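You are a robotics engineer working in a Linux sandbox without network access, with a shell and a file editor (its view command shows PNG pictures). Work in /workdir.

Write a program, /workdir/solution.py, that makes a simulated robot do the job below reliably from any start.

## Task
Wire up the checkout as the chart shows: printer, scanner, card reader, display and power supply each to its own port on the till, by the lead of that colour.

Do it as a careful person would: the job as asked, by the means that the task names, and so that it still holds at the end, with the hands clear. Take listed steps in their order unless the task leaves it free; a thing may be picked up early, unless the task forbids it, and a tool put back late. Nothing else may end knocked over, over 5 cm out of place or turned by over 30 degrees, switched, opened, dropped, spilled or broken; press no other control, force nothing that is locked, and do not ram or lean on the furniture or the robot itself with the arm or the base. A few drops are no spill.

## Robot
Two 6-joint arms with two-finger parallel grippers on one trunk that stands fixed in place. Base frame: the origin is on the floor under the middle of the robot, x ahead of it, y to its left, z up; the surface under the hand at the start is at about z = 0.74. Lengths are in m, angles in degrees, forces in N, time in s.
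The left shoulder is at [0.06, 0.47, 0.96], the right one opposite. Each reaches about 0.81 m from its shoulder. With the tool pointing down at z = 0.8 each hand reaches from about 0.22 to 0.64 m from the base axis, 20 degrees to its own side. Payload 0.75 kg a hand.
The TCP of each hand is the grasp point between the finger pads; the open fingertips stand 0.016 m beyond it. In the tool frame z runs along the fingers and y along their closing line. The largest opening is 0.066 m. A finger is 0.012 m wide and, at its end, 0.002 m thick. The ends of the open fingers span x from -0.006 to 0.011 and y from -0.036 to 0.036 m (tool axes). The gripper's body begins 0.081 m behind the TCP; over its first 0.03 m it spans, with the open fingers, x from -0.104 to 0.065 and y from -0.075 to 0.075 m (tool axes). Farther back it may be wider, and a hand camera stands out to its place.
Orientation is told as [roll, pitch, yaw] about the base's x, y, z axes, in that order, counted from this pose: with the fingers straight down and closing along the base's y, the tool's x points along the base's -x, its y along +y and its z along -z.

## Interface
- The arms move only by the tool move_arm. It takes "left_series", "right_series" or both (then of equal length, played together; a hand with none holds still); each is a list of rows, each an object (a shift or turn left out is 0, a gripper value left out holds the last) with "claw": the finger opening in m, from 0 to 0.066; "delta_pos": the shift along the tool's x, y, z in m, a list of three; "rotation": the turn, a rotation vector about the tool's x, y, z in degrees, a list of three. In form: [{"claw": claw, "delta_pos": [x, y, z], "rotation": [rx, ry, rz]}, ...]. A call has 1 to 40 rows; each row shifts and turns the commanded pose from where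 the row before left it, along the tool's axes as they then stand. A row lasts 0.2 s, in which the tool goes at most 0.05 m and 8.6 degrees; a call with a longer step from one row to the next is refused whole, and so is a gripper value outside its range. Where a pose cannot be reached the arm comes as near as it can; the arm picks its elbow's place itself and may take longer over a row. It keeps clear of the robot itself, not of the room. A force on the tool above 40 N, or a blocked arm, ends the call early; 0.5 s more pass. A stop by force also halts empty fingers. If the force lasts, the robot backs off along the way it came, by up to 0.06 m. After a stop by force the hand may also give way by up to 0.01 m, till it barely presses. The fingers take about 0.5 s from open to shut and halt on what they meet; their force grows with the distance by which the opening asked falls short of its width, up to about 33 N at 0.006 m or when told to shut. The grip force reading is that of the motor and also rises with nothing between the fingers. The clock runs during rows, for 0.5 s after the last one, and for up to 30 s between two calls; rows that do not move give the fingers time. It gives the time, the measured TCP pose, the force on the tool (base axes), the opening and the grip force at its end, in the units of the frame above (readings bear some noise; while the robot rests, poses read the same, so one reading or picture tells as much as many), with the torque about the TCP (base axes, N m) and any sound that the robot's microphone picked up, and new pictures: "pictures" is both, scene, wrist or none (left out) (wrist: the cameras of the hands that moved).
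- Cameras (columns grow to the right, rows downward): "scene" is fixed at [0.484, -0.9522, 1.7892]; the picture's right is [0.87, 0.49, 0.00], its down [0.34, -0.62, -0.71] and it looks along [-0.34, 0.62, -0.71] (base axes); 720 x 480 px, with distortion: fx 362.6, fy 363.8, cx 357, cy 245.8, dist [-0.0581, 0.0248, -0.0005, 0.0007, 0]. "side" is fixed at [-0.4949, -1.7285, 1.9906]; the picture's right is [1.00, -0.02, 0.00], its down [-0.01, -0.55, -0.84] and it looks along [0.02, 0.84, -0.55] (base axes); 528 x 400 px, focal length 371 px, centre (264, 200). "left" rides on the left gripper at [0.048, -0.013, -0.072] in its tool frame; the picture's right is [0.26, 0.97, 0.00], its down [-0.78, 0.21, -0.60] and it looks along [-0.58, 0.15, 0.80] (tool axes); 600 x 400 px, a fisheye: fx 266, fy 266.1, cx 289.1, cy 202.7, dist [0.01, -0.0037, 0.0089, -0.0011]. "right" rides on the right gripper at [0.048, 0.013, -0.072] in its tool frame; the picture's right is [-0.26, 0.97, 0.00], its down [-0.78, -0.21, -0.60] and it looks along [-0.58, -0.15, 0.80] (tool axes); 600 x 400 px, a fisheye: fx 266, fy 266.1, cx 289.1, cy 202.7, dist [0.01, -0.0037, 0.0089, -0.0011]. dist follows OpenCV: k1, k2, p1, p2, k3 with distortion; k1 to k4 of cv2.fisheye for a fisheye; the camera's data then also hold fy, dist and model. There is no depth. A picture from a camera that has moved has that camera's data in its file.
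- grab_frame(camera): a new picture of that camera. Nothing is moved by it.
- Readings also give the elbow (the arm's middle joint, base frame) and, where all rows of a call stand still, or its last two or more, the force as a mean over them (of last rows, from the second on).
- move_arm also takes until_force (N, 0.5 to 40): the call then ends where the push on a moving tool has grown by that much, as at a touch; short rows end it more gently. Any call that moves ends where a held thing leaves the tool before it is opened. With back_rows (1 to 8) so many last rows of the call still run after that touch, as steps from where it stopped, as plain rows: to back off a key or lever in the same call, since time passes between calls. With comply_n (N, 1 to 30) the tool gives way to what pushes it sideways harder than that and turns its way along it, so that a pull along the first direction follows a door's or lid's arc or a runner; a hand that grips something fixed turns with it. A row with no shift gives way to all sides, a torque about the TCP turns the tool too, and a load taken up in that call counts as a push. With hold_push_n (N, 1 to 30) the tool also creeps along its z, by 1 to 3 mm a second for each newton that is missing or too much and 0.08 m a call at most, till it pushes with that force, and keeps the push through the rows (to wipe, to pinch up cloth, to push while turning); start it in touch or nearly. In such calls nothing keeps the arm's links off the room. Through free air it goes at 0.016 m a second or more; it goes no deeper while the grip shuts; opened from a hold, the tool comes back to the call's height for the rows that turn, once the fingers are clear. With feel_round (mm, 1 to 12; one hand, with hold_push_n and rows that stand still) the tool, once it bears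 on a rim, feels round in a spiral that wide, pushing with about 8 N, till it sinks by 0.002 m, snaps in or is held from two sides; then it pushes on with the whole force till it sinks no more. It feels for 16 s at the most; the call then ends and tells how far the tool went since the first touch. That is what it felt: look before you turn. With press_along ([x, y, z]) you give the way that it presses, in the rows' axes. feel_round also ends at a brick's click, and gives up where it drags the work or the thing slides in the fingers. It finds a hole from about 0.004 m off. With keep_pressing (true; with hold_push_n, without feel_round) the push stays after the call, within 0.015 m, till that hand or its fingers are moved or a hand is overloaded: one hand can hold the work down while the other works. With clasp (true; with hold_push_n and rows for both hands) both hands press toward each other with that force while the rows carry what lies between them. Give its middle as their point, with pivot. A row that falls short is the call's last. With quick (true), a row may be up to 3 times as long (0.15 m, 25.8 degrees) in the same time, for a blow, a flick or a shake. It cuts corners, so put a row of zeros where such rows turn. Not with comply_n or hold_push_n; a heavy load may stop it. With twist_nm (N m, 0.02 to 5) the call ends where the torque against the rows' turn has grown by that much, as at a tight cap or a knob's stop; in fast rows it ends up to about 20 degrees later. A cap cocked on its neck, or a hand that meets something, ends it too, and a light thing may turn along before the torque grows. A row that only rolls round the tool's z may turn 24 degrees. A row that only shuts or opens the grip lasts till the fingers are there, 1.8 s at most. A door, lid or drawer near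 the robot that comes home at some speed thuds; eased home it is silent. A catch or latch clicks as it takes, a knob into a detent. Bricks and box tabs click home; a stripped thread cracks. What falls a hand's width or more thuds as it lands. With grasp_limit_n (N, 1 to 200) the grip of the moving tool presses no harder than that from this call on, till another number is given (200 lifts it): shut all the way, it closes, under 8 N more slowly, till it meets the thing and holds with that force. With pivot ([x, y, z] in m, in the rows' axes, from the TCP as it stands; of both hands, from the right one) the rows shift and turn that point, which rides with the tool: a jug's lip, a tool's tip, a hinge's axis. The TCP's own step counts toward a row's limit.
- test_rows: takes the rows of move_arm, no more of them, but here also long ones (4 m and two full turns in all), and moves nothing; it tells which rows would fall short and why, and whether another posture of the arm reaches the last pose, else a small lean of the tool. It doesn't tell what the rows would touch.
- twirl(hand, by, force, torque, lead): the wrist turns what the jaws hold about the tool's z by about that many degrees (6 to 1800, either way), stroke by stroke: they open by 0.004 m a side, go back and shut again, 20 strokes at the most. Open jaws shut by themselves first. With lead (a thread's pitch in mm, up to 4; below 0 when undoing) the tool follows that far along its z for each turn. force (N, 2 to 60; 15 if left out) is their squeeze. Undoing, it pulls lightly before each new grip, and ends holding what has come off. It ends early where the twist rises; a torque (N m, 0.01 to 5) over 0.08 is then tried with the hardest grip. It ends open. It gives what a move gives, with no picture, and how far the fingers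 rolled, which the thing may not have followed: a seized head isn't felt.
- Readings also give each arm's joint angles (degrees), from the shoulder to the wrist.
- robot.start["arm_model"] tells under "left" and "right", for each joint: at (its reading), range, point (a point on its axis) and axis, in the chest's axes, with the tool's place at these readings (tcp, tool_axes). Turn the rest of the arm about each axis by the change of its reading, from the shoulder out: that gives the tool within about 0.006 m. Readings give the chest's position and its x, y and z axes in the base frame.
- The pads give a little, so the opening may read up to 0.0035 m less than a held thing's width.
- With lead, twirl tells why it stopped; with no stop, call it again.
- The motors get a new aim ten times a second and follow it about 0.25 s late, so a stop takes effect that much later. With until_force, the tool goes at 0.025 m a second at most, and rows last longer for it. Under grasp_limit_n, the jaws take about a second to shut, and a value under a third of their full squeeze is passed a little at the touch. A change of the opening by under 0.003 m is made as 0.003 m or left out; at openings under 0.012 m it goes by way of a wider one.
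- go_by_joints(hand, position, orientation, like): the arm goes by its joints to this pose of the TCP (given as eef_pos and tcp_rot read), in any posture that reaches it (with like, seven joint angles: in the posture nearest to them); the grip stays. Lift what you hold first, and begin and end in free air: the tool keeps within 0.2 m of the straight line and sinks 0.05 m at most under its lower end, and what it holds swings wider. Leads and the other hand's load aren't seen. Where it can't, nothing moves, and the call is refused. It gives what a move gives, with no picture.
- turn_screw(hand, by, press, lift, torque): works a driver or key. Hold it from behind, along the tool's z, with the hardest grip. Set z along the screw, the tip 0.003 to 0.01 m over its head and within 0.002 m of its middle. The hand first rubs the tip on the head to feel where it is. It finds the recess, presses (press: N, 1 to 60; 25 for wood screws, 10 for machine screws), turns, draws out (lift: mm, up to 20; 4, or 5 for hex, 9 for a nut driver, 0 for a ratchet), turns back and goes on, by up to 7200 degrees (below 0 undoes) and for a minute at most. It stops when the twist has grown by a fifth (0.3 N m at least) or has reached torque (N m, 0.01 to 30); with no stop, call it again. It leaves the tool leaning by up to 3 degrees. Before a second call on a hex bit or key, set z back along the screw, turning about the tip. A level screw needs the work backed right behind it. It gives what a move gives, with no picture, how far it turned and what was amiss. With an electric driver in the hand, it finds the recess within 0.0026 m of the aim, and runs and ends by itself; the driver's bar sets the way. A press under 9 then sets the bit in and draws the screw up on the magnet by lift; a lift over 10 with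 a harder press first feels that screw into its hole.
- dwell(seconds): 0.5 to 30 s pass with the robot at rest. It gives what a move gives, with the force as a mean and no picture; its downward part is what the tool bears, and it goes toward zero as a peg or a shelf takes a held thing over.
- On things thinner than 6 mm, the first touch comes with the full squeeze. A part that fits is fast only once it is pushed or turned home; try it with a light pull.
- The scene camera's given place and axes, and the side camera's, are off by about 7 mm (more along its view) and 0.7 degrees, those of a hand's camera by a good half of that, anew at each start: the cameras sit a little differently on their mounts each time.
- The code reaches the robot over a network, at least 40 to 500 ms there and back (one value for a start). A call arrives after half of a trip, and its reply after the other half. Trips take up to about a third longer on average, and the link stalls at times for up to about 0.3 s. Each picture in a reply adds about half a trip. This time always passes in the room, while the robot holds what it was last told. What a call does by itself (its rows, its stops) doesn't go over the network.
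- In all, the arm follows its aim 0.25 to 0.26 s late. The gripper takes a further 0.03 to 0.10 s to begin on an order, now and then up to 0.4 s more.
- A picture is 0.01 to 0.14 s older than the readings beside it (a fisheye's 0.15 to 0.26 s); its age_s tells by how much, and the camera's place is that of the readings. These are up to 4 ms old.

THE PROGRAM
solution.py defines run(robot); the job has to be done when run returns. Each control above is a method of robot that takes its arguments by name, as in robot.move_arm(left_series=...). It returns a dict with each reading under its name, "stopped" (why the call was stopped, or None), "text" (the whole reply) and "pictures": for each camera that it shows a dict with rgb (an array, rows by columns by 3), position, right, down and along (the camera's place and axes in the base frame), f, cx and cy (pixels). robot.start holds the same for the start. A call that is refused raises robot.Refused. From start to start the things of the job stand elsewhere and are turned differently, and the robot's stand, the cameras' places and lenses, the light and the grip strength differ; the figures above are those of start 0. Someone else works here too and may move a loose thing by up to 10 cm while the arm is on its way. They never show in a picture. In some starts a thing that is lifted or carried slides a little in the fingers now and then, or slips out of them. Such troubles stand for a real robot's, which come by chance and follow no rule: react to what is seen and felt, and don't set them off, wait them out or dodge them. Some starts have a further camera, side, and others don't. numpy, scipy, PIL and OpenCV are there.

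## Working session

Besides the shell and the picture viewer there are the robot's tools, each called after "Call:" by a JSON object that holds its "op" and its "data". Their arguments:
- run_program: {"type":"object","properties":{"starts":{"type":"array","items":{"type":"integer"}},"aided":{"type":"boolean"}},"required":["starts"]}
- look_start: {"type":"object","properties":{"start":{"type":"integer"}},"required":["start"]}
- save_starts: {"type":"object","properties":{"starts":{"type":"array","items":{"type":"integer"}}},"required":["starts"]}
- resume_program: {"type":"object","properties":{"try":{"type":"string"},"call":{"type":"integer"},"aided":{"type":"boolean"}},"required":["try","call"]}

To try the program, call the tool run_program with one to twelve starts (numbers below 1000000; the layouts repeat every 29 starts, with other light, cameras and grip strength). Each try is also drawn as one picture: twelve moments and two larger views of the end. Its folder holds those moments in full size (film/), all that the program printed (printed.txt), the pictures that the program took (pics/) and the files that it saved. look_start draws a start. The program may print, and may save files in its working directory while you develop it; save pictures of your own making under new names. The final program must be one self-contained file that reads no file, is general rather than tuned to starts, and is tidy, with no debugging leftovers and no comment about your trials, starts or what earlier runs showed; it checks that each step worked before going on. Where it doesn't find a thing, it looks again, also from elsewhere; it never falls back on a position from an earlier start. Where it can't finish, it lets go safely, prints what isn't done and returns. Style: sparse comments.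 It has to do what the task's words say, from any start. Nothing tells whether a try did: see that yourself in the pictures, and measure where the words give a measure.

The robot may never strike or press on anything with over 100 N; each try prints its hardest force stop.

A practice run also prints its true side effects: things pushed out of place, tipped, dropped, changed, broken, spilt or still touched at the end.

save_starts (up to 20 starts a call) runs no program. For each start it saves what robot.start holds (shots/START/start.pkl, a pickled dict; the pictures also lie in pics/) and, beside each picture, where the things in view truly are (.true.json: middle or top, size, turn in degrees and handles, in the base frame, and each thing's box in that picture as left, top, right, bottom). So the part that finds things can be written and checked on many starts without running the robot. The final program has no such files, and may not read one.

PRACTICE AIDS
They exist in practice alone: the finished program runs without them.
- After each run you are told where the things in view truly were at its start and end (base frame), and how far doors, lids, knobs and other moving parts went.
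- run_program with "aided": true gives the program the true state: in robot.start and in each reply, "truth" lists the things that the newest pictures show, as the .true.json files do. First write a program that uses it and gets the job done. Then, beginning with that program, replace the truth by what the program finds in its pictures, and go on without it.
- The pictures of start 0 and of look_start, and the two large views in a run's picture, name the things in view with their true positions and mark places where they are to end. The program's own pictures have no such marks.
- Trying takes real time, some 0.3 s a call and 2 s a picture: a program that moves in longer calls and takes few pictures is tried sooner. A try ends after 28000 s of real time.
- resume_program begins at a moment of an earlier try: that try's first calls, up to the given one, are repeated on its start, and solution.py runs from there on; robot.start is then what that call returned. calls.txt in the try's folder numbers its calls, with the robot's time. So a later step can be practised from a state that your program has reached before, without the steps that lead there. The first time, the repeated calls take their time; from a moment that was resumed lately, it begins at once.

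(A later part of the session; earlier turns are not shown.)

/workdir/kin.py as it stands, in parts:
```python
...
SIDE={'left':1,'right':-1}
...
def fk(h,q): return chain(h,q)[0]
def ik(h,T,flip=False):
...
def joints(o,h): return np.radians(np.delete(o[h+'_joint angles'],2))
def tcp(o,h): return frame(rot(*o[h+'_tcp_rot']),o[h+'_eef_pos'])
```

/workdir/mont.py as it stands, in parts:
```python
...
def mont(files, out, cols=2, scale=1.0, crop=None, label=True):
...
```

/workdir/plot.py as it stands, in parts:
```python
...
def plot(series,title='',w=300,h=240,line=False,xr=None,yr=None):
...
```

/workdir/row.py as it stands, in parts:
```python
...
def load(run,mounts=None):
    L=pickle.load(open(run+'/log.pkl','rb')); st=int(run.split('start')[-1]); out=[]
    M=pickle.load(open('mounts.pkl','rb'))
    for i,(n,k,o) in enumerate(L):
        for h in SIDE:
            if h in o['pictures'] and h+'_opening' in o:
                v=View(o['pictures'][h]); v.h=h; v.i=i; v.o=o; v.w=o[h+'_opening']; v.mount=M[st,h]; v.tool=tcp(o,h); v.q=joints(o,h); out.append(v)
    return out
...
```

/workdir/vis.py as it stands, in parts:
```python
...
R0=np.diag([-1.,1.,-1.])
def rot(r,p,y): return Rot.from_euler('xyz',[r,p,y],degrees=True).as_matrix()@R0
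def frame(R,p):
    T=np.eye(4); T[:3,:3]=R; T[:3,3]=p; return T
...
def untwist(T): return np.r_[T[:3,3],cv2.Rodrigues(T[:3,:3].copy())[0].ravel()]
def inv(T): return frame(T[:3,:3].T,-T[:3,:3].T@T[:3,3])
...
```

View /workdir/v/a.png

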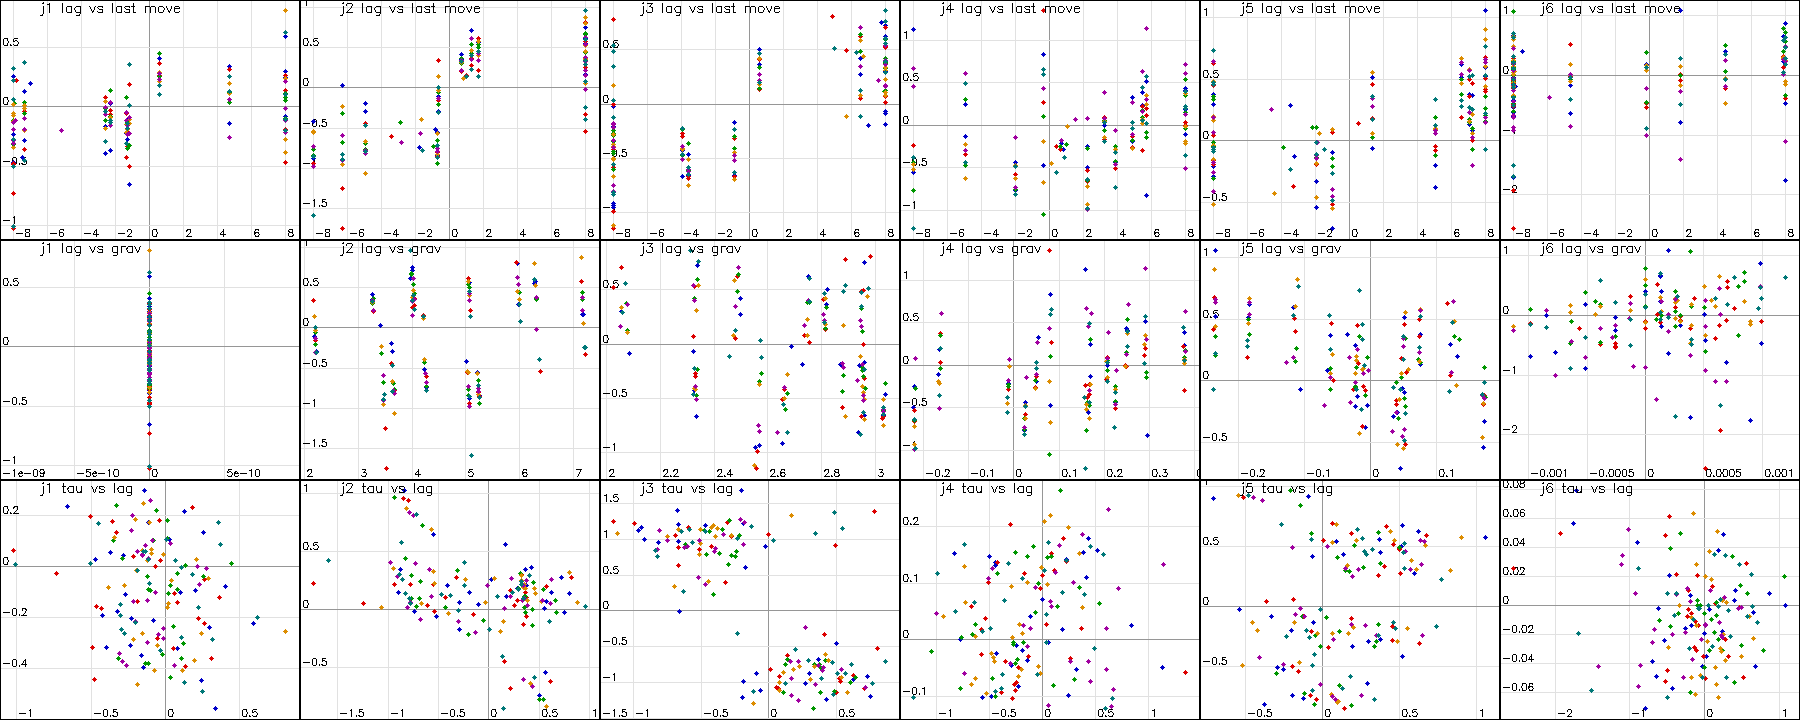

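```bash
cd /workdir; cat > rec.py <<'E'


import pickle as _pk
class Rec:
    def __init__(s,r): s.r=r; s.start=r.start; s.Refused=r.Refused; s.log=[('start',{},r.start)]
    def __getattr__(s,n):
        def f(**k):
            o=getattr(s.r,n)(**k); s.log.append((n,k,o)); return o
        return f
_run=run
def run(robot):
    r=Rec(robot)
    try: _run(r)
    finally:
        _pk.dump(r.log,open('log.pkl','wb')); _pk.dump(globals().get('TRACE'),open('trace.pkl','wb'))
E
cat > e1.py <<'E'
def rpy(R): return Rot.from_matrix(R@R0).as_euler('xyz',degrees=True)
TRACE=[]
def run(robot):
    for h,pos in (('left',[0.44,0.02,0.85]),('right',[0.44,-0.33,0.85])):
        C=frame(rot(0,-25,0),pos)
        o=robot.go_by_joints(hand=h,position=pos,orientation=[0,-25,0]); q0=ik(h,C)
        def go(qs,tag):
            nonlocal C
            rows=[]
            for q in qs:
                N=fk(h,q); d=untwist(inv(C)@N); C=N; rows.append(dict(delta_pos=d[:3].tolist(),rotation=np.degrees(d[3:]).tolist()))
            o=robot.move_arm(**{h+'_series':rows}); TRACE.append((h,tag,qs[-1]-q0,ik(h,tcp(o,h))-q0,o[h+'_wrist_force']))
        sg=np.array([1,-1,1,1,-1,1])
        for a in np.r_[np.arange(0,1.5,.15),np.arange(1.5,-1.5,-.15),np.arange(-1.5,1.51,.15)]: go([q0+np.radians(a)*sg],'step')
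        rng=np.random.default_rng(1)
        for k in range(12):
            t=q0+np.radians(rng.uniform(-1,1,6)); go([t+np.radians(1.5)*sg]*2,'pre'); go([t+np.radians(a)*sg for a in (1.2,.9,.6,.3,0)],'ramp')
        amp=np.radians([.5,1,1,.5,.5,.5])
        for k in range(12):
            t=q0+np.radians(rng.uniform(-1,1,6)); go([t+amp*a*sg for a in (1.3,1.3,-1.1,-1.1,.95,.95,-.8,-.8,.65,.65,-.5,-.5,.35,.35,0)],'dither')
        robot.go_by_joints(hand=h,position=[0.3,0.35*SIDE[h],0.98],orientation=[0,0,0])
E
(cat vis.py; tail -n +2 kin.py; cat e1.py rec.py) > solution.py
```

```text
(no output)
```

Call:
{"op": "run_program", "data": {"starts": [29,30,31]}}

```text
start 29: the program ran to its end; ended at 260 s after 178 calls; force stops 0; side effects: none; picture: runs/006_start29/film.png
truly, at the start (base frame, m): grey lead middle [0.409, -0.145, 0.742]; grey plug middle [0.411, -0.242, 0.745], turned -151.0 degrees; grey plug middle [0.447, -0.222, 0.745], turned -151.0 degrees; red lead middle [0.45, 0.267, 0.742]; red plug middle [0.388, 0.386, 0.745], turned 25.0 degrees; red plug middle [0.424, 0.402, 0.745], turned 25.0 degrees; blue lead middle [0.303, -0.246, 0.743]; blue plug middle [0.3, -0.107, 0.746], turned -7.0 degrees; blue plug middle [0.34, -0.112, 0.746], turned -7.0 degrees; yellow lead middle [0.331, 0.292, 0.742]; yellow plug middle [0.304, 0.159, 0.745], turned 177.0 degrees; yellow plug middle [0.344, 0.156, 0.745], turned 177.0 degrees; black lead middle [0.407, -0.036, 0.743]; black plug middle [0.384, 0.045, 0.746], turned 28.0 degrees; black plug middle [0.419, 0.063, 0.746], turned 28.0 degrees
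truly, at the end (base frame, m): grey lead middle [0.409, -0.145, 0.742]; grey plug middle [0.411, -0.242, 0.745], turned -151.0 degrees; grey plug middle [0.447, -0.222, 0.745], turned -151.0 degrees; red lead middle [0.45, 0.267, 0.742]; red plug middle [0.388, 0.386, 0.745], turned 25.0 degrees; red plug middle [0.424, 0.402, 0.745], turned 25.0 degrees; blue lead middle [0.303, -0.246, 0.743]; blue plug middle [0.3, -0.107, 0.746], turned -7.0 degrees; blue plug middle [0.34, -0.112, 0.746], turned -7.0 degrees; yellow lead middle [0.331, 0.292, 0.742]; yellow plug middle [0.304, 0.159, 0.745], turned 177.0 degrees; yellow plug middle [0.344, 0.156, 0.745], turned 177.0 degrees; black lead middle [0.407, -0.036, 0.743]; black plug middle [0.384, 0.045, 0.746], turned 28.0 degrees; black plug middle [0.419, 0.063, 0.746], turned 28.0 degrees

start 30: the program ran to its end; ended at 236 s after 178 calls; force stops 0; side effects: none; picture: runs/006_start30/film.png
truly, at the start (base frame, m): grey lead middle [0.351, -0.172, 0.744]; grey plug middle [0.314, -0.301, 0.745], turned 178.0 degrees; grey plug middle [0.359, -0.31, 0.745], turned 174.0 degrees; red lead middle [0.336, 0.279, 0.743]; red plug middle [0.388, 0.405, 0.745], turned -26.0 degrees; red plug middle [0.422, 0.385, 0.745], turned -28.0 degrees; blue lead middle [0.392, -0.192, 0.743]; blue plug middle [0.287, -0.098, 0.746], turned 32.0 degrees; blue plug middle [0.324, -0.075, 0.747], turned 41.0 degrees; yellow lead middle [0.354, 0.203, 0.743]; yellow plug middle [0.304, 0.08, 0.745], turned 162.0 degrees; yellow plug middle [0.338, 0.065, 0.745], turned 166.0 degrees; black lead middle [0.453, -0.035, 0.742]; black plug middle [0.398, 0.087, 0.746], turned 21.0 degrees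; black plug middle [0.435, 0.102, 0.746], turned 21.0 degrees
truly, at the end (base frame, m): grey lead middle [0.351, -0.172, 0.744]; grey plug middle [0.314, -0.301, 0.745], turned 178.0 degrees; grey plug middle [0.359, -0.31, 0.745], turned 174.0 degrees; red lead middle [0.336, 0.279, 0.743]; red plug middle [0.388, 0.405, 0.745], turned -26.0 degrees; red plug middle [0.422, 0.385, 0.745], turned -28.0 degrees; blue lead middle [0.392, -0.192, 0.743]; blue plug middle [0.287, -0.098, 0.746], turned 32.0 degrees; blue plug middle [0.324, -0.075, 0.747], turned 41.0 degrees; yellow lead middle [0.354, 0.203, 0.743]; yellow plug middle [0.304, 0.08, 0.745], turned 162.0 degrees; yellow plug middle [0.338, 0.065, 0.745], turned 166.0 degrees; black lead middle [0.453, -0.035, 0.742]; black plug middle [0.398, 0.087, 0.746], turned 21.0 degrees; black plug middle [0.435, 0.102, 0.746], turned 21.0 degrees

start 31: the program ran to its end; ended at 236 s after 178 calls; force stops 0; side effects: none; picture: runs/006_start31/film.png
truly, at the start (base frame, m): grey lead middle [0.399, -0.179, 0.742]; grey plug middle [0.392, -0.318, 0.745], turned -161.0 degrees; grey plug middle [0.43, -0.305, 0.745], turned -161.0 degrees; red lead middle [0.313, 0.304, 0.742]; red plug middle [0.317, 0.44, 0.745], turned -10.0 degrees; red plug middle [0.357, 0.433, 0.745], turned -10.0 degrees; blue lead middle [0.335, -0.217, 0.743]; blue plug middle [0.299, -0.084, 0.746], turned 7.0 degrees; blue plug middle [0.338, -0.079, 0.746], turned 7.0 degrees; yellow lead middle [0.355, 0.222, 0.742]; yellow plug middle [0.272, 0.113, 0.745], turned 151.0 degrees; yellow plug middle [0.307, 0.094, 0.745], turned 151.0 degrees; black lead middle [0.432, -0.048, 0.744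]; black plug middle [0.419, 0.078, 0.746], turned 13.0 degrees; black plug middle [0.458, 0.087, 0.746], turned 13.0 degrees
truly, at the end (base frame, m): grey lead middle [0.399, -0.179, 0.742]; grey plug middle [0.392, -0.318, 0.745], turned -161.0 degrees; grey plug middle [0.43, -0.305, 0.745], turned -161.0 degrees; red lead middle [0.313, 0.304, 0.742]; red plug middle [0.317, 0.44, 0.745], turned -10.0 degrees; red plug middle [0.357, 0.433, 0.745], turned -10.0 degrees; blue lead middle [0.335, -0.217, 0.743]; blue plug middle [0.299, -0.084, 0.746], turned 7.0 degrees; blue plug middle [0.338, -0.079, 0.746], turned 7.0 degrees; yellow lead middle [0.355, 0.222, 0.742]; yellow plug middle [0.272, 0.113, 0.745], turned 151.0 degrees; yellow plug middle [0.307, 0.094, 0.745], turned 151.0 degrees; black lead middle [0.432, -0.048, 0.744]; black plug middle [0.419, 0.078, 0.746], turned 13.0 degrees; black plug middle [0.458, 0.087, 0.746], turned 13.0 degrees
```

```bash
cd /workdir; cat > lag2.py <<'E'
from arm2 import *
from plot import plot; from mont import mont
ims=[]; TR=[pickle.load(open(f'runs/006_start{s}/trace.pkl','rb')) for s in (29,30,31)]
for h in ('left','right'):
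    A=[np.degrees([t[2:4] for t in T if t[0]==h and t[1]=='step']) for T in TR]
    ims+=[plot([(a[:,0,j],a[:,1,j]) for a in A],f'{h} j{j+1}',line=True,h=300) for j in range(6)]
    for tag in ('ramp','dither'):
        for T in TR:
            a=np.degrees([t[2]-t[3] for t in T if t[0]==h and t[1]==tag]); print(h,tag,a.mean(0),a.std(0))
mont(ims,'v/a.png',6)
L=pickle.load(open('runs/006_start29/log.pkl','rb')); print(L[1][2]['text'][:900])
E
python lag2.py
```

```text
left ramp [-0.1  -0.55 -0.91 -0.4   0.2   0.02] [0.06 0.18 0.18 0.11 0.18 0.1 ]
left ramp [-0.09 -0.48 -1.02 -0.32  0.35 -0.09] [0.09 0.27 0.28 0.16 0.21 0.19]
left ramp [-0.13 -0.59 -0.91 -0.3   0.21  0.01] [0.06 0.21 0.2  0.13 0.22 0.16]
left dither [-0.03 -1.32 -0.37 -0.13 -0.1  -0.03] [0.09 0.18 0.33 0.13 0.15 0.23]
left dither [-0.08 -1.4  -0.28 -0.14 -0.17  0.05] [0.07 0.25 0.37 0.14 0.23 0.19]
left dither [ 0.01 -1.34 -0.33 -0.12  0.02  0.03] [0.05 0.12 0.21 0.13 0.17 0.16]
right ramp [-0.14 -0.19 -0.88 -0.28  0.31  0.03] [0.1  0.14 0.14 0.24 0.14 0.29]
right ramp [-0.11 -0.15 -0.9  -0.32  0.3   0.07] [0.16 0.11 0.14 0.55 0.15 0.65]
right ramp [-0.13 -0.23 -0.73 -0.08  0.29 -0.2 ] [0.1  0.07 0.09 0.34 0.18 0.41]
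right dither [ 0.02 -0.95 -0.29 -0.36  0.01  0.16] [0.11 0.16 0.23 0.35 0.17 0.41]
right dither [-0.04 -1.09 -0.34  0.04  0.19 -0.17] [0.11 0.14 0.14 0.28 0.2  0.38]
right dither [-0.   -0.97 -0.25 -0.23  0.14 -0.01] [0.08 0.07 0.11 0.34 0.13 0.44]
time_s: 1.6
left_eef_pos: [0.4358, 0.0254, 0.8406]
left_tcp_rot: [1.6, -23.8, -0.6]
left_wrist_force: [-3.7, 5.4, 0.6]
left_moment: [0.07, 0.1, 0.08]
left_opening: 0.066
left_finger_force: 0.1
left_joint angles: [56.7, 45.7, 0.0, 64.6, -23.9, 59.7, 66.7]
left_elbow: [0.2009, 0.256, 1.1269]
right_eef_pos: [0.3279, -0.1305, 1.0526]
right_tcp_rot: [-0.6, 0.6, 0.3]
right_wrist_force: [1.4, 0.4, 0.2]
right_moment: [0.04, -0.03, 0.03]
right_opening: 0.066
right_finger_force: 0.1
right_joint angles: [51.7, 15.2, 0.0, 71.2, 0.1, 94.5, 51.3]
right_elbow: [0.1441, -0.3631, 1.2341]
chest position: [-0.0001, -0.0, 0.96]
chest axes: [[1.0, 0.0, 0.0], [0.0, 1.0, 0.0], [0.0, 0.0, 1.0]]
head pan, tilt: [-9.5, 47.2]
```

View /workdir/v/a.png

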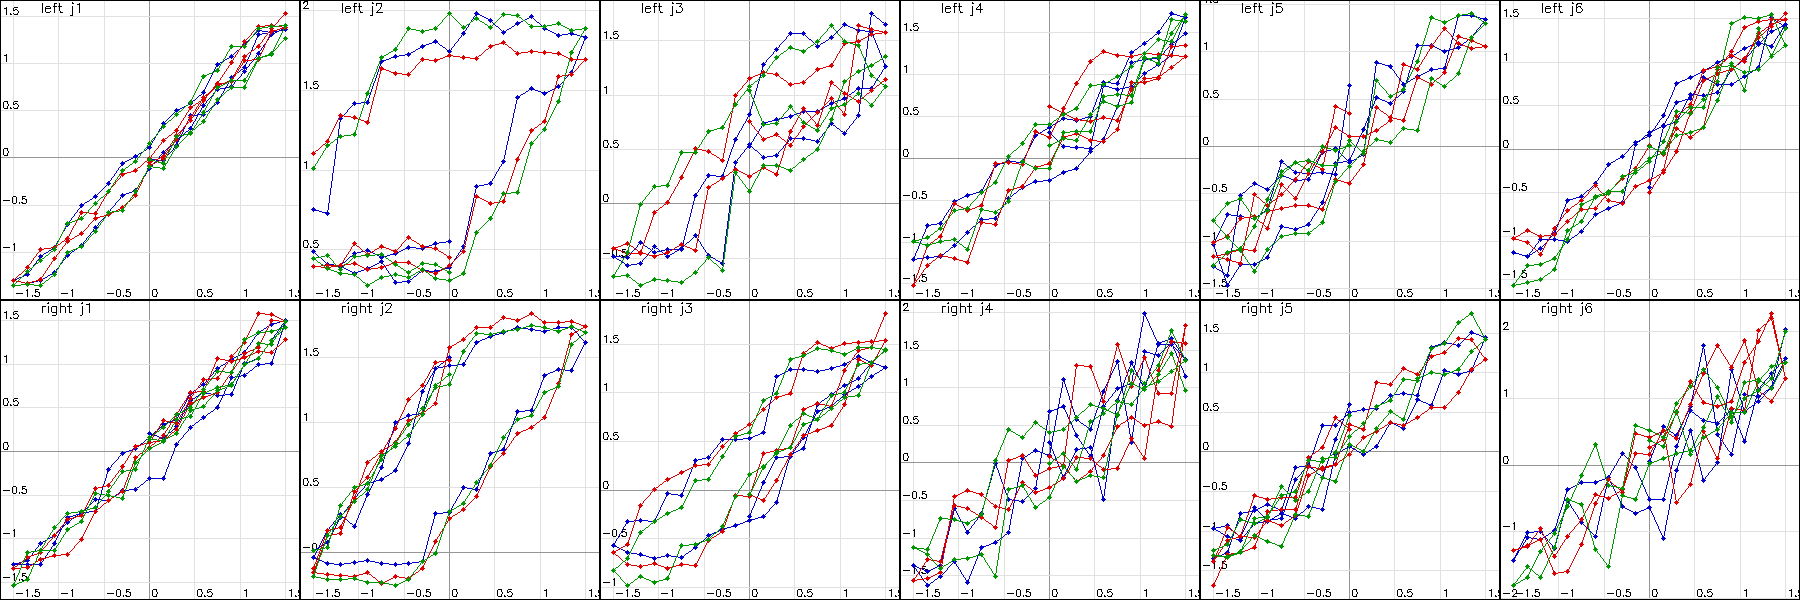

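```bash
cd /workdir; cat > lag3.py <<'E'
from arm2 import *
from plot import plot; from mont import mont
ims=[]
Ls=[pickle.load(open(f'runs/006_start{s}/log.pkl','rb')) for s in (29,30,31)]; TR=[pickle.load(open(f'runs/006_start{s}/trace.pkl','rb')) for s in (29,30,31)]
for h in ('left','right'):
    A=[]
    for L,T in zip(Ls,TR):
        O=[o for n,k,o in L if h+'_series' in k]; T=[t for t in T if t[0]==h]
        q0=ik(h,frame(rot(0,-25,0),[0.44,0.02,0.85] if h=='left' else [0.44,-0.33,0.85]))
        Q=np.array([joints(o,h)-q0 for o in O]); C=np.array([t[2] for t in T]); tag=np.array([t[1] for t in T]); A.append(np.degrees(np.stack([C,Q],1)[tag=='step']))
        e=np.array([untwist(inv(fk(h,joints(o,h)))@tcp(o,h))/SC for o in O]); print(h,'fk vs tcp',e.mean(0),e.std(0))
        for tg in ('ramp','dither'): print('  ',tg,np.degrees(C-Q)[tag==tg].mean(0),np.degrees(C-Q)[tag==tg].std(0))
    ims+=[plot([(a[:,0,j],a[:,1,j]) for a in A],f'{h} j{j+1}',line=True,h=300) for j in range(6)]
mont(ims,'v/a.png',6)
L=Ls[0]
for n,k,o in L[10:16]: print(o['right_eef_pos'],o['right_tcp_rot'],o['right_joint angles'],o['right_elbow'],o['left_eef_pos'],o['left_tcp_rot'],o['left_joint angles'],o['left_elbow'])
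E
python lag3.py
```

```text
left fk vs tcp [-0.06  0.02 -0.07 -0.   -0.04 -0.05] [0.31 0.29 0.31 0.05 0.04 0.05]
   ramp [-0.08 -0.56 -0.91 -0.44  0.23  0.11] [0.05 0.19 0.16 0.08 0.16 0.1 ]
   dither [-0.02 -1.35 -0.32 -0.2  -0.15  0.07] [0.1  0.2  0.34 0.13 0.17 0.24]
left fk vs tcp [-0.13  0.03 -0.11  0.01 -0.05 -0.04] [0.31 0.26 0.25 0.05 0.04 0.06]
   ramp [-0.09 -0.51 -1.01 -0.37  0.33  0.  ] [0.08 0.26 0.29 0.13 0.21 0.17]
   dither [-0.08 -1.42 -0.26 -0.19 -0.18  0.12] [0.07 0.24 0.4  0.16 0.24 0.19]
left fk vs tcp [-0.1   0.01 -0.17  0.01 -0.05 -0.05] [0.34 0.28 0.32 0.06 0.04 0.06]
   ramp [-0.12 -0.62 -0.87 -0.38  0.18  0.13] [0.06 0.2  0.18 0.13 0.2  0.16]
   dither [ 0.01 -1.4  -0.26 -0.19 -0.02  0.12] [0.06 0.1  0.18 0.12 0.16 0.15]
right fk vs tcp [-0.03 -0.04 -0.07  0.   -0.05  0.05] [0.32 0.21 0.21 0.04 0.05 0.06]
   ramp [-0.13 -0.22 -0.85 -0.36  0.28  0.15] [0.12 0.14 0.14 0.24 0.16 0.27]
   dither [ 0.02 -0.97 -0.26 -0.47 -0.03  0.32] [0.11 0.14 0.25 0.34 0.18 0.39]
right fk vs tcp [ 0.02 -0.03 -0.08 -0.   -0.04  0.05] [0.29 0.25 0.21 0.04 0.05 0.06]
   ramp [-0.11 -0.15 -0.89 -0.38  0.28  0.19] [0.12 0.1  0.14 0.49 0.16 0.56]
   dither [-0.03 -1.09 -0.31 -0.04  0.15 -0.02] [0.11 0.13 0.15 0.22 0.18 0.31]
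right fk vs tcp [-0.06 -0.03 -0.06  0.   -0.05  0.05] [0.28 0.25 0.22 0.05 0.05 0.06]
   ramp [-0.14 -0.23 -0.7  -0.2   0.26 -0.05] [0.1  0.07 0.1  0.37 0.17 0.43]
   dither [ 0.01 -1.   -0.21 -0.36  0.09  0.17] [0.09 0.08 0.13 0.32 0.15 0.4 ]
[0.3278, -0.1307, 1.0525] [-0.7, 0.6, 0.3] [51.7, 15.2, 0.0, 71.3, 0.1, 94.5, 51.3] [0.1441, -0.3631, 1.2341] [0.4245, 0.013, 0.839] [-0.5, -23.6, 0.1] [58.0, 45.7, 0.0, 64.8, -23.2, 58.3, 68.4] [0.196, 0.253, 1.1271]
[0.3278, -0.1307, 1.0525] [-0.7, 0.6, 0.3] [51.7, 15.2, 0.0, 71.3, 0.1, 94.5, 51.3] [0.1441, -0.3631, 1.2341] [0.424, 0.0128, 0.8388] [-0.6, -23.5, 0.3] [58.0, 45.7, 0.0, 64.9, -23.0, 58.2, 68.4] [0.196, 0.253, 1.1271]
[0.3278, -0.1307, 1.0525] [-0.7, 0.6, 0.3] [51.7, 15.2, 0.0, 71.3, 0.1, 94.5, 51.3] [0.1441, -0.3631, 1.2341] [0.4223, 0.0121, 0.8365] [-0.9, -23.1, 0.5] [58.0, 45.6, 0.0, 65.3, -22.6, 57.8, 68.5] [0.196, 0.253, 1.1271]
[0.3278, -0.1307, 1.0526] [-0.7, 0.6, 0.3] [51.7, 15.2, 0.0, 71.3, 0.1, 94.5, 51.3] [0.1441, -0.3631, 1.2341] [0.4222, 0.0121, 0.8357] [-1.0, -23.1, 0.2] [58.0, 45.6, 0.0, 65.4, -22.6, 57.6, 68.3] [0.196, 0.253, 1.1271]
[0.3278, -0.1307, 1.0526] [-0.7, 0.6, 0.3] [51.7, 15.2, 0.0, 71.3, 0.1, 94.5, 51.3] [0.1441, -0.3631, 1.2341] [0.4223, 0.0129, 0.8359] [-0.7, -23.2, 0.1] [58.0, 45.6, 0.0, 65.4, -22.8, 57.7, 68.3] [0.196, 0.253, 1.1271]
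[0.3278, -0.1307, 1.0526] [-0.7, 0.7, 0.3] [51.7, 15.2, 0.0, 71.3, 0.1, 94.5, 51.3] [0.1441, -0.3631, 1.2341] [0.4237, 0.0141, 0.8362] [-0.6, -23.3, 0.1] [57.9, 45.6, 0.0, 65.4, -22.9, 57.8, 68.2] [0.196, 0.253, 1.1271]
```

View /workdir/v/a.png

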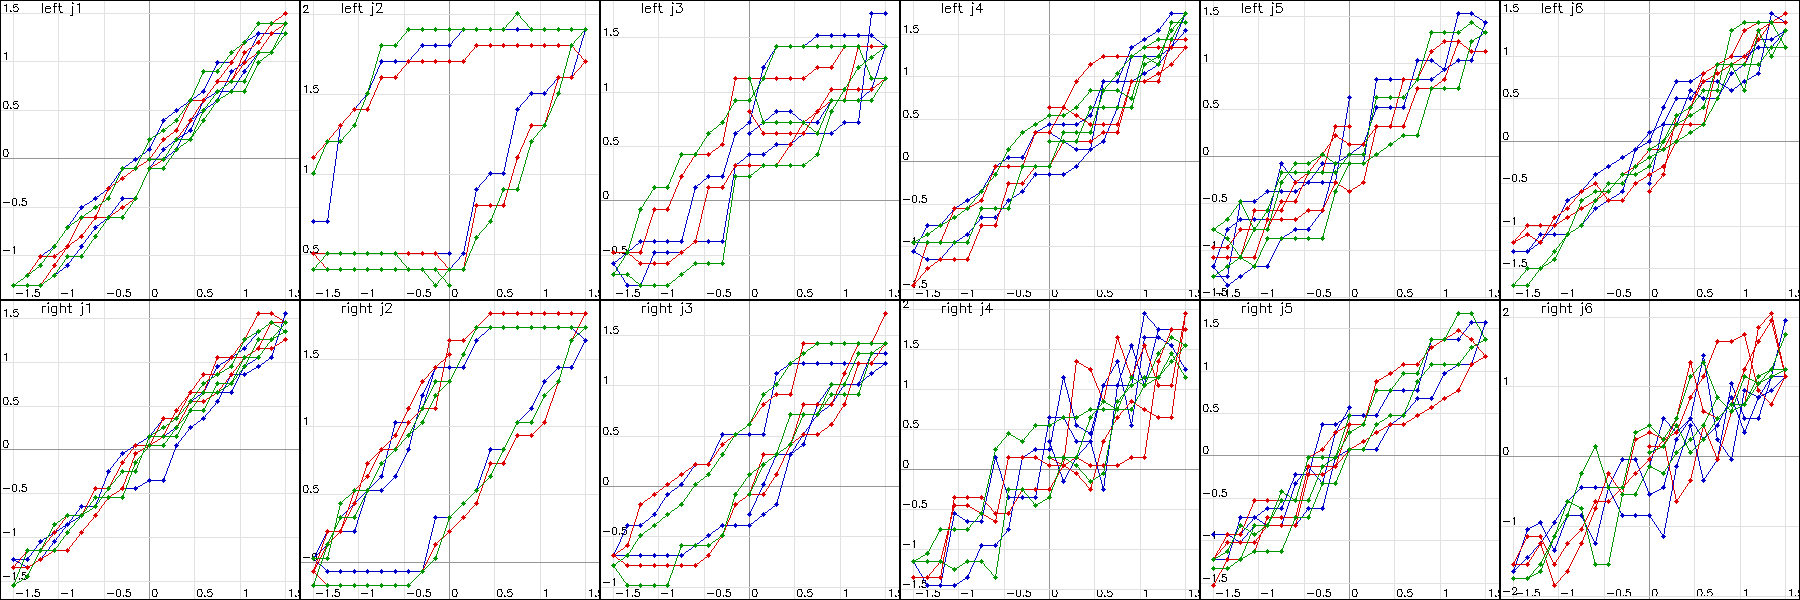

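```bash
cd /workdir; cat > e1.py <<'E'
TRACE=[]
def run(robot):
    for h,pos in (('left',[0.44,0.02,0.85]),('right',[0.44,-0.33,0.85])):
        C=frame(rot(0,-25,0),pos)
        o=robot.go_by_joints(hand=h,position=pos,orientation=[0,-25,0]); q0=ik(h,C)
        def go(qs,tag):
            nonlocal C
            rows=[]
            for q in qs:
                N=fk(h,q); d=untwist(inv(C)@N); C=N; rows.append(dict(delta_pos=d[:3].tolist(),rotation=np.degrees(d[3:]).tolist()))
            o=robot.move_arm(**{h+'_series':rows}); TRACE.append((h,tag,qs[-1]-q0,joints(o,h)-q0,o[h+'_eef_pos'],C[:3,3]))
        q0=q0+np.radians([0,-.8,-.3,0,0,0])
        for k in range(10): go([q0],'zero')
        for k in range(10): go([q0+1e-4*(k%2)],'tiny')
        tri=np.r_[np.arange(0,1,.1),np.arange(1,-1,-.1),np.arange(-1,0.01,.1)]
        for a in tri: go([q0+np.radians([0,0,0,0,a,0])],'j5')
        for a in tri: go([q0+np.radians([a/2,0,0,0,0,0])],'j1')
        for a in tri: go([q0+np.radians([0,0,0,a,0,0])]*4,'j4')
        robot.go_by_joints(hand=h,position=[0.3,0.35*SIDE[h],0.98],orientation=[0,0,0])
E
(cat vis.py; tail -n +2 kin.py; cat e1.py rec.py) > solution.py
cat > lag3.py <<'E'
from arm2 import *
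from plot import plot; from mont import mont
import glob
ims=[]
for f in sorted(glob.glob('runs/007*/trace.pkl')):
  T=pickle.load(open(f,'rb'))
  for h in ('left','right'):
    a=np.degrees([t[2:4] for t in T if t[0]==h]); n=np.arange(len(a))
    ims+=[plot([(n,a[:,0,j]),(n,a[:,1,j])],f'{h} j{j+1}',line=True,w=600,h=200) for j in range(6)]
    p=np.array([t[4:6] for t in T if t[0]==h])*1000; p-=p[0,1]
    ims+=[plot([(n,p[:,1,j]),(n,p[:,0,j])],f'{h} {"xyz"[j]}',line=True,w=600,h=200) for j in range(3)]
mont(ims,'v/a.png',3)
E
```

```text
(no output)
```

Call:
{"op": "run_program", "data": {"starts": [29], "aided": true}}

```text
start 29: the program ran to its end; ended at 319 s after 290 calls; force stops 0; side effects: none; picture: runs/007_start29/film.png
truly, at the start (base frame, m): grey lead middle [0.409, -0.145, 0.742]; grey plug middle [0.411, -0.242, 0.745], turned -151.0 degrees; grey plug middle [0.447, -0.222, 0.745], turned -151.0 degrees; red lead middle [0.45, 0.267, 0.742]; red plug middle [0.388, 0.386, 0.745], turned 25.0 degrees; red plug middle [0.424, 0.402, 0.745], turned 25.0 degrees; blue lead middle [0.303, -0.246, 0.743]; blue plug middle [0.3, -0.107, 0.746], turned -7.0 degrees; blue plug middle [0.34, -0.112, 0.746], turned -7.0 degrees; yellow lead middle [0.331, 0.292, 0.742]; yellow plug middle [0.304, 0.159, 0.745], turned 177.0 degrees; yellow plug middle [0.344, 0.156, 0.745], turned 177.0 degrees; black lead middle [0.407, -0.036, 0.743]; black plug middle [0.384, 0.045, 0.746], turned 28.0 degrees; black plug middle [0.419, 0.063, 0.746], turned 28.0 degrees
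truly, at the end (base frame, m): grey lead middle [0.409, -0.145, 0.742]; grey plug middle [0.411, -0.242, 0.745], turned -151.0 degrees; grey plug middle [0.447, -0.222, 0.745], turned -151.0 degrees; red lead middle [0.45, 0.267, 0.742]; red plug middle [0.388, 0.386, 0.745], turned 25.0 degrees; red plug middle [0.424, 0.402, 0.745], turned 25.0 degrees; blue lead middle [0.303, -0.246, 0.743]; blue plug middle [0.3, -0.107, 0.746], turned -7.0 degrees; blue plug middle [0.34, -0.112, 0.746], turned -7.0 degrees; yellow lead middle [0.331, 0.292, 0.742]; yellow plug middle [0.304, 0.159, 0.745], turned 177.0 degrees; yellow plug middle [0.344, 0.156, 0.745], turned 177.0 degrees; black lead middle [0.407, -0.036, 0.743]; black plug middle [0.384, 0.045, 0.746], turned 28.0 degrees; black plug middle [0.419, 0.063, 0.746], turned 28.0 degrees
```

```bash
cd /workdir; python lag3.py
```

```text
(no output)
```

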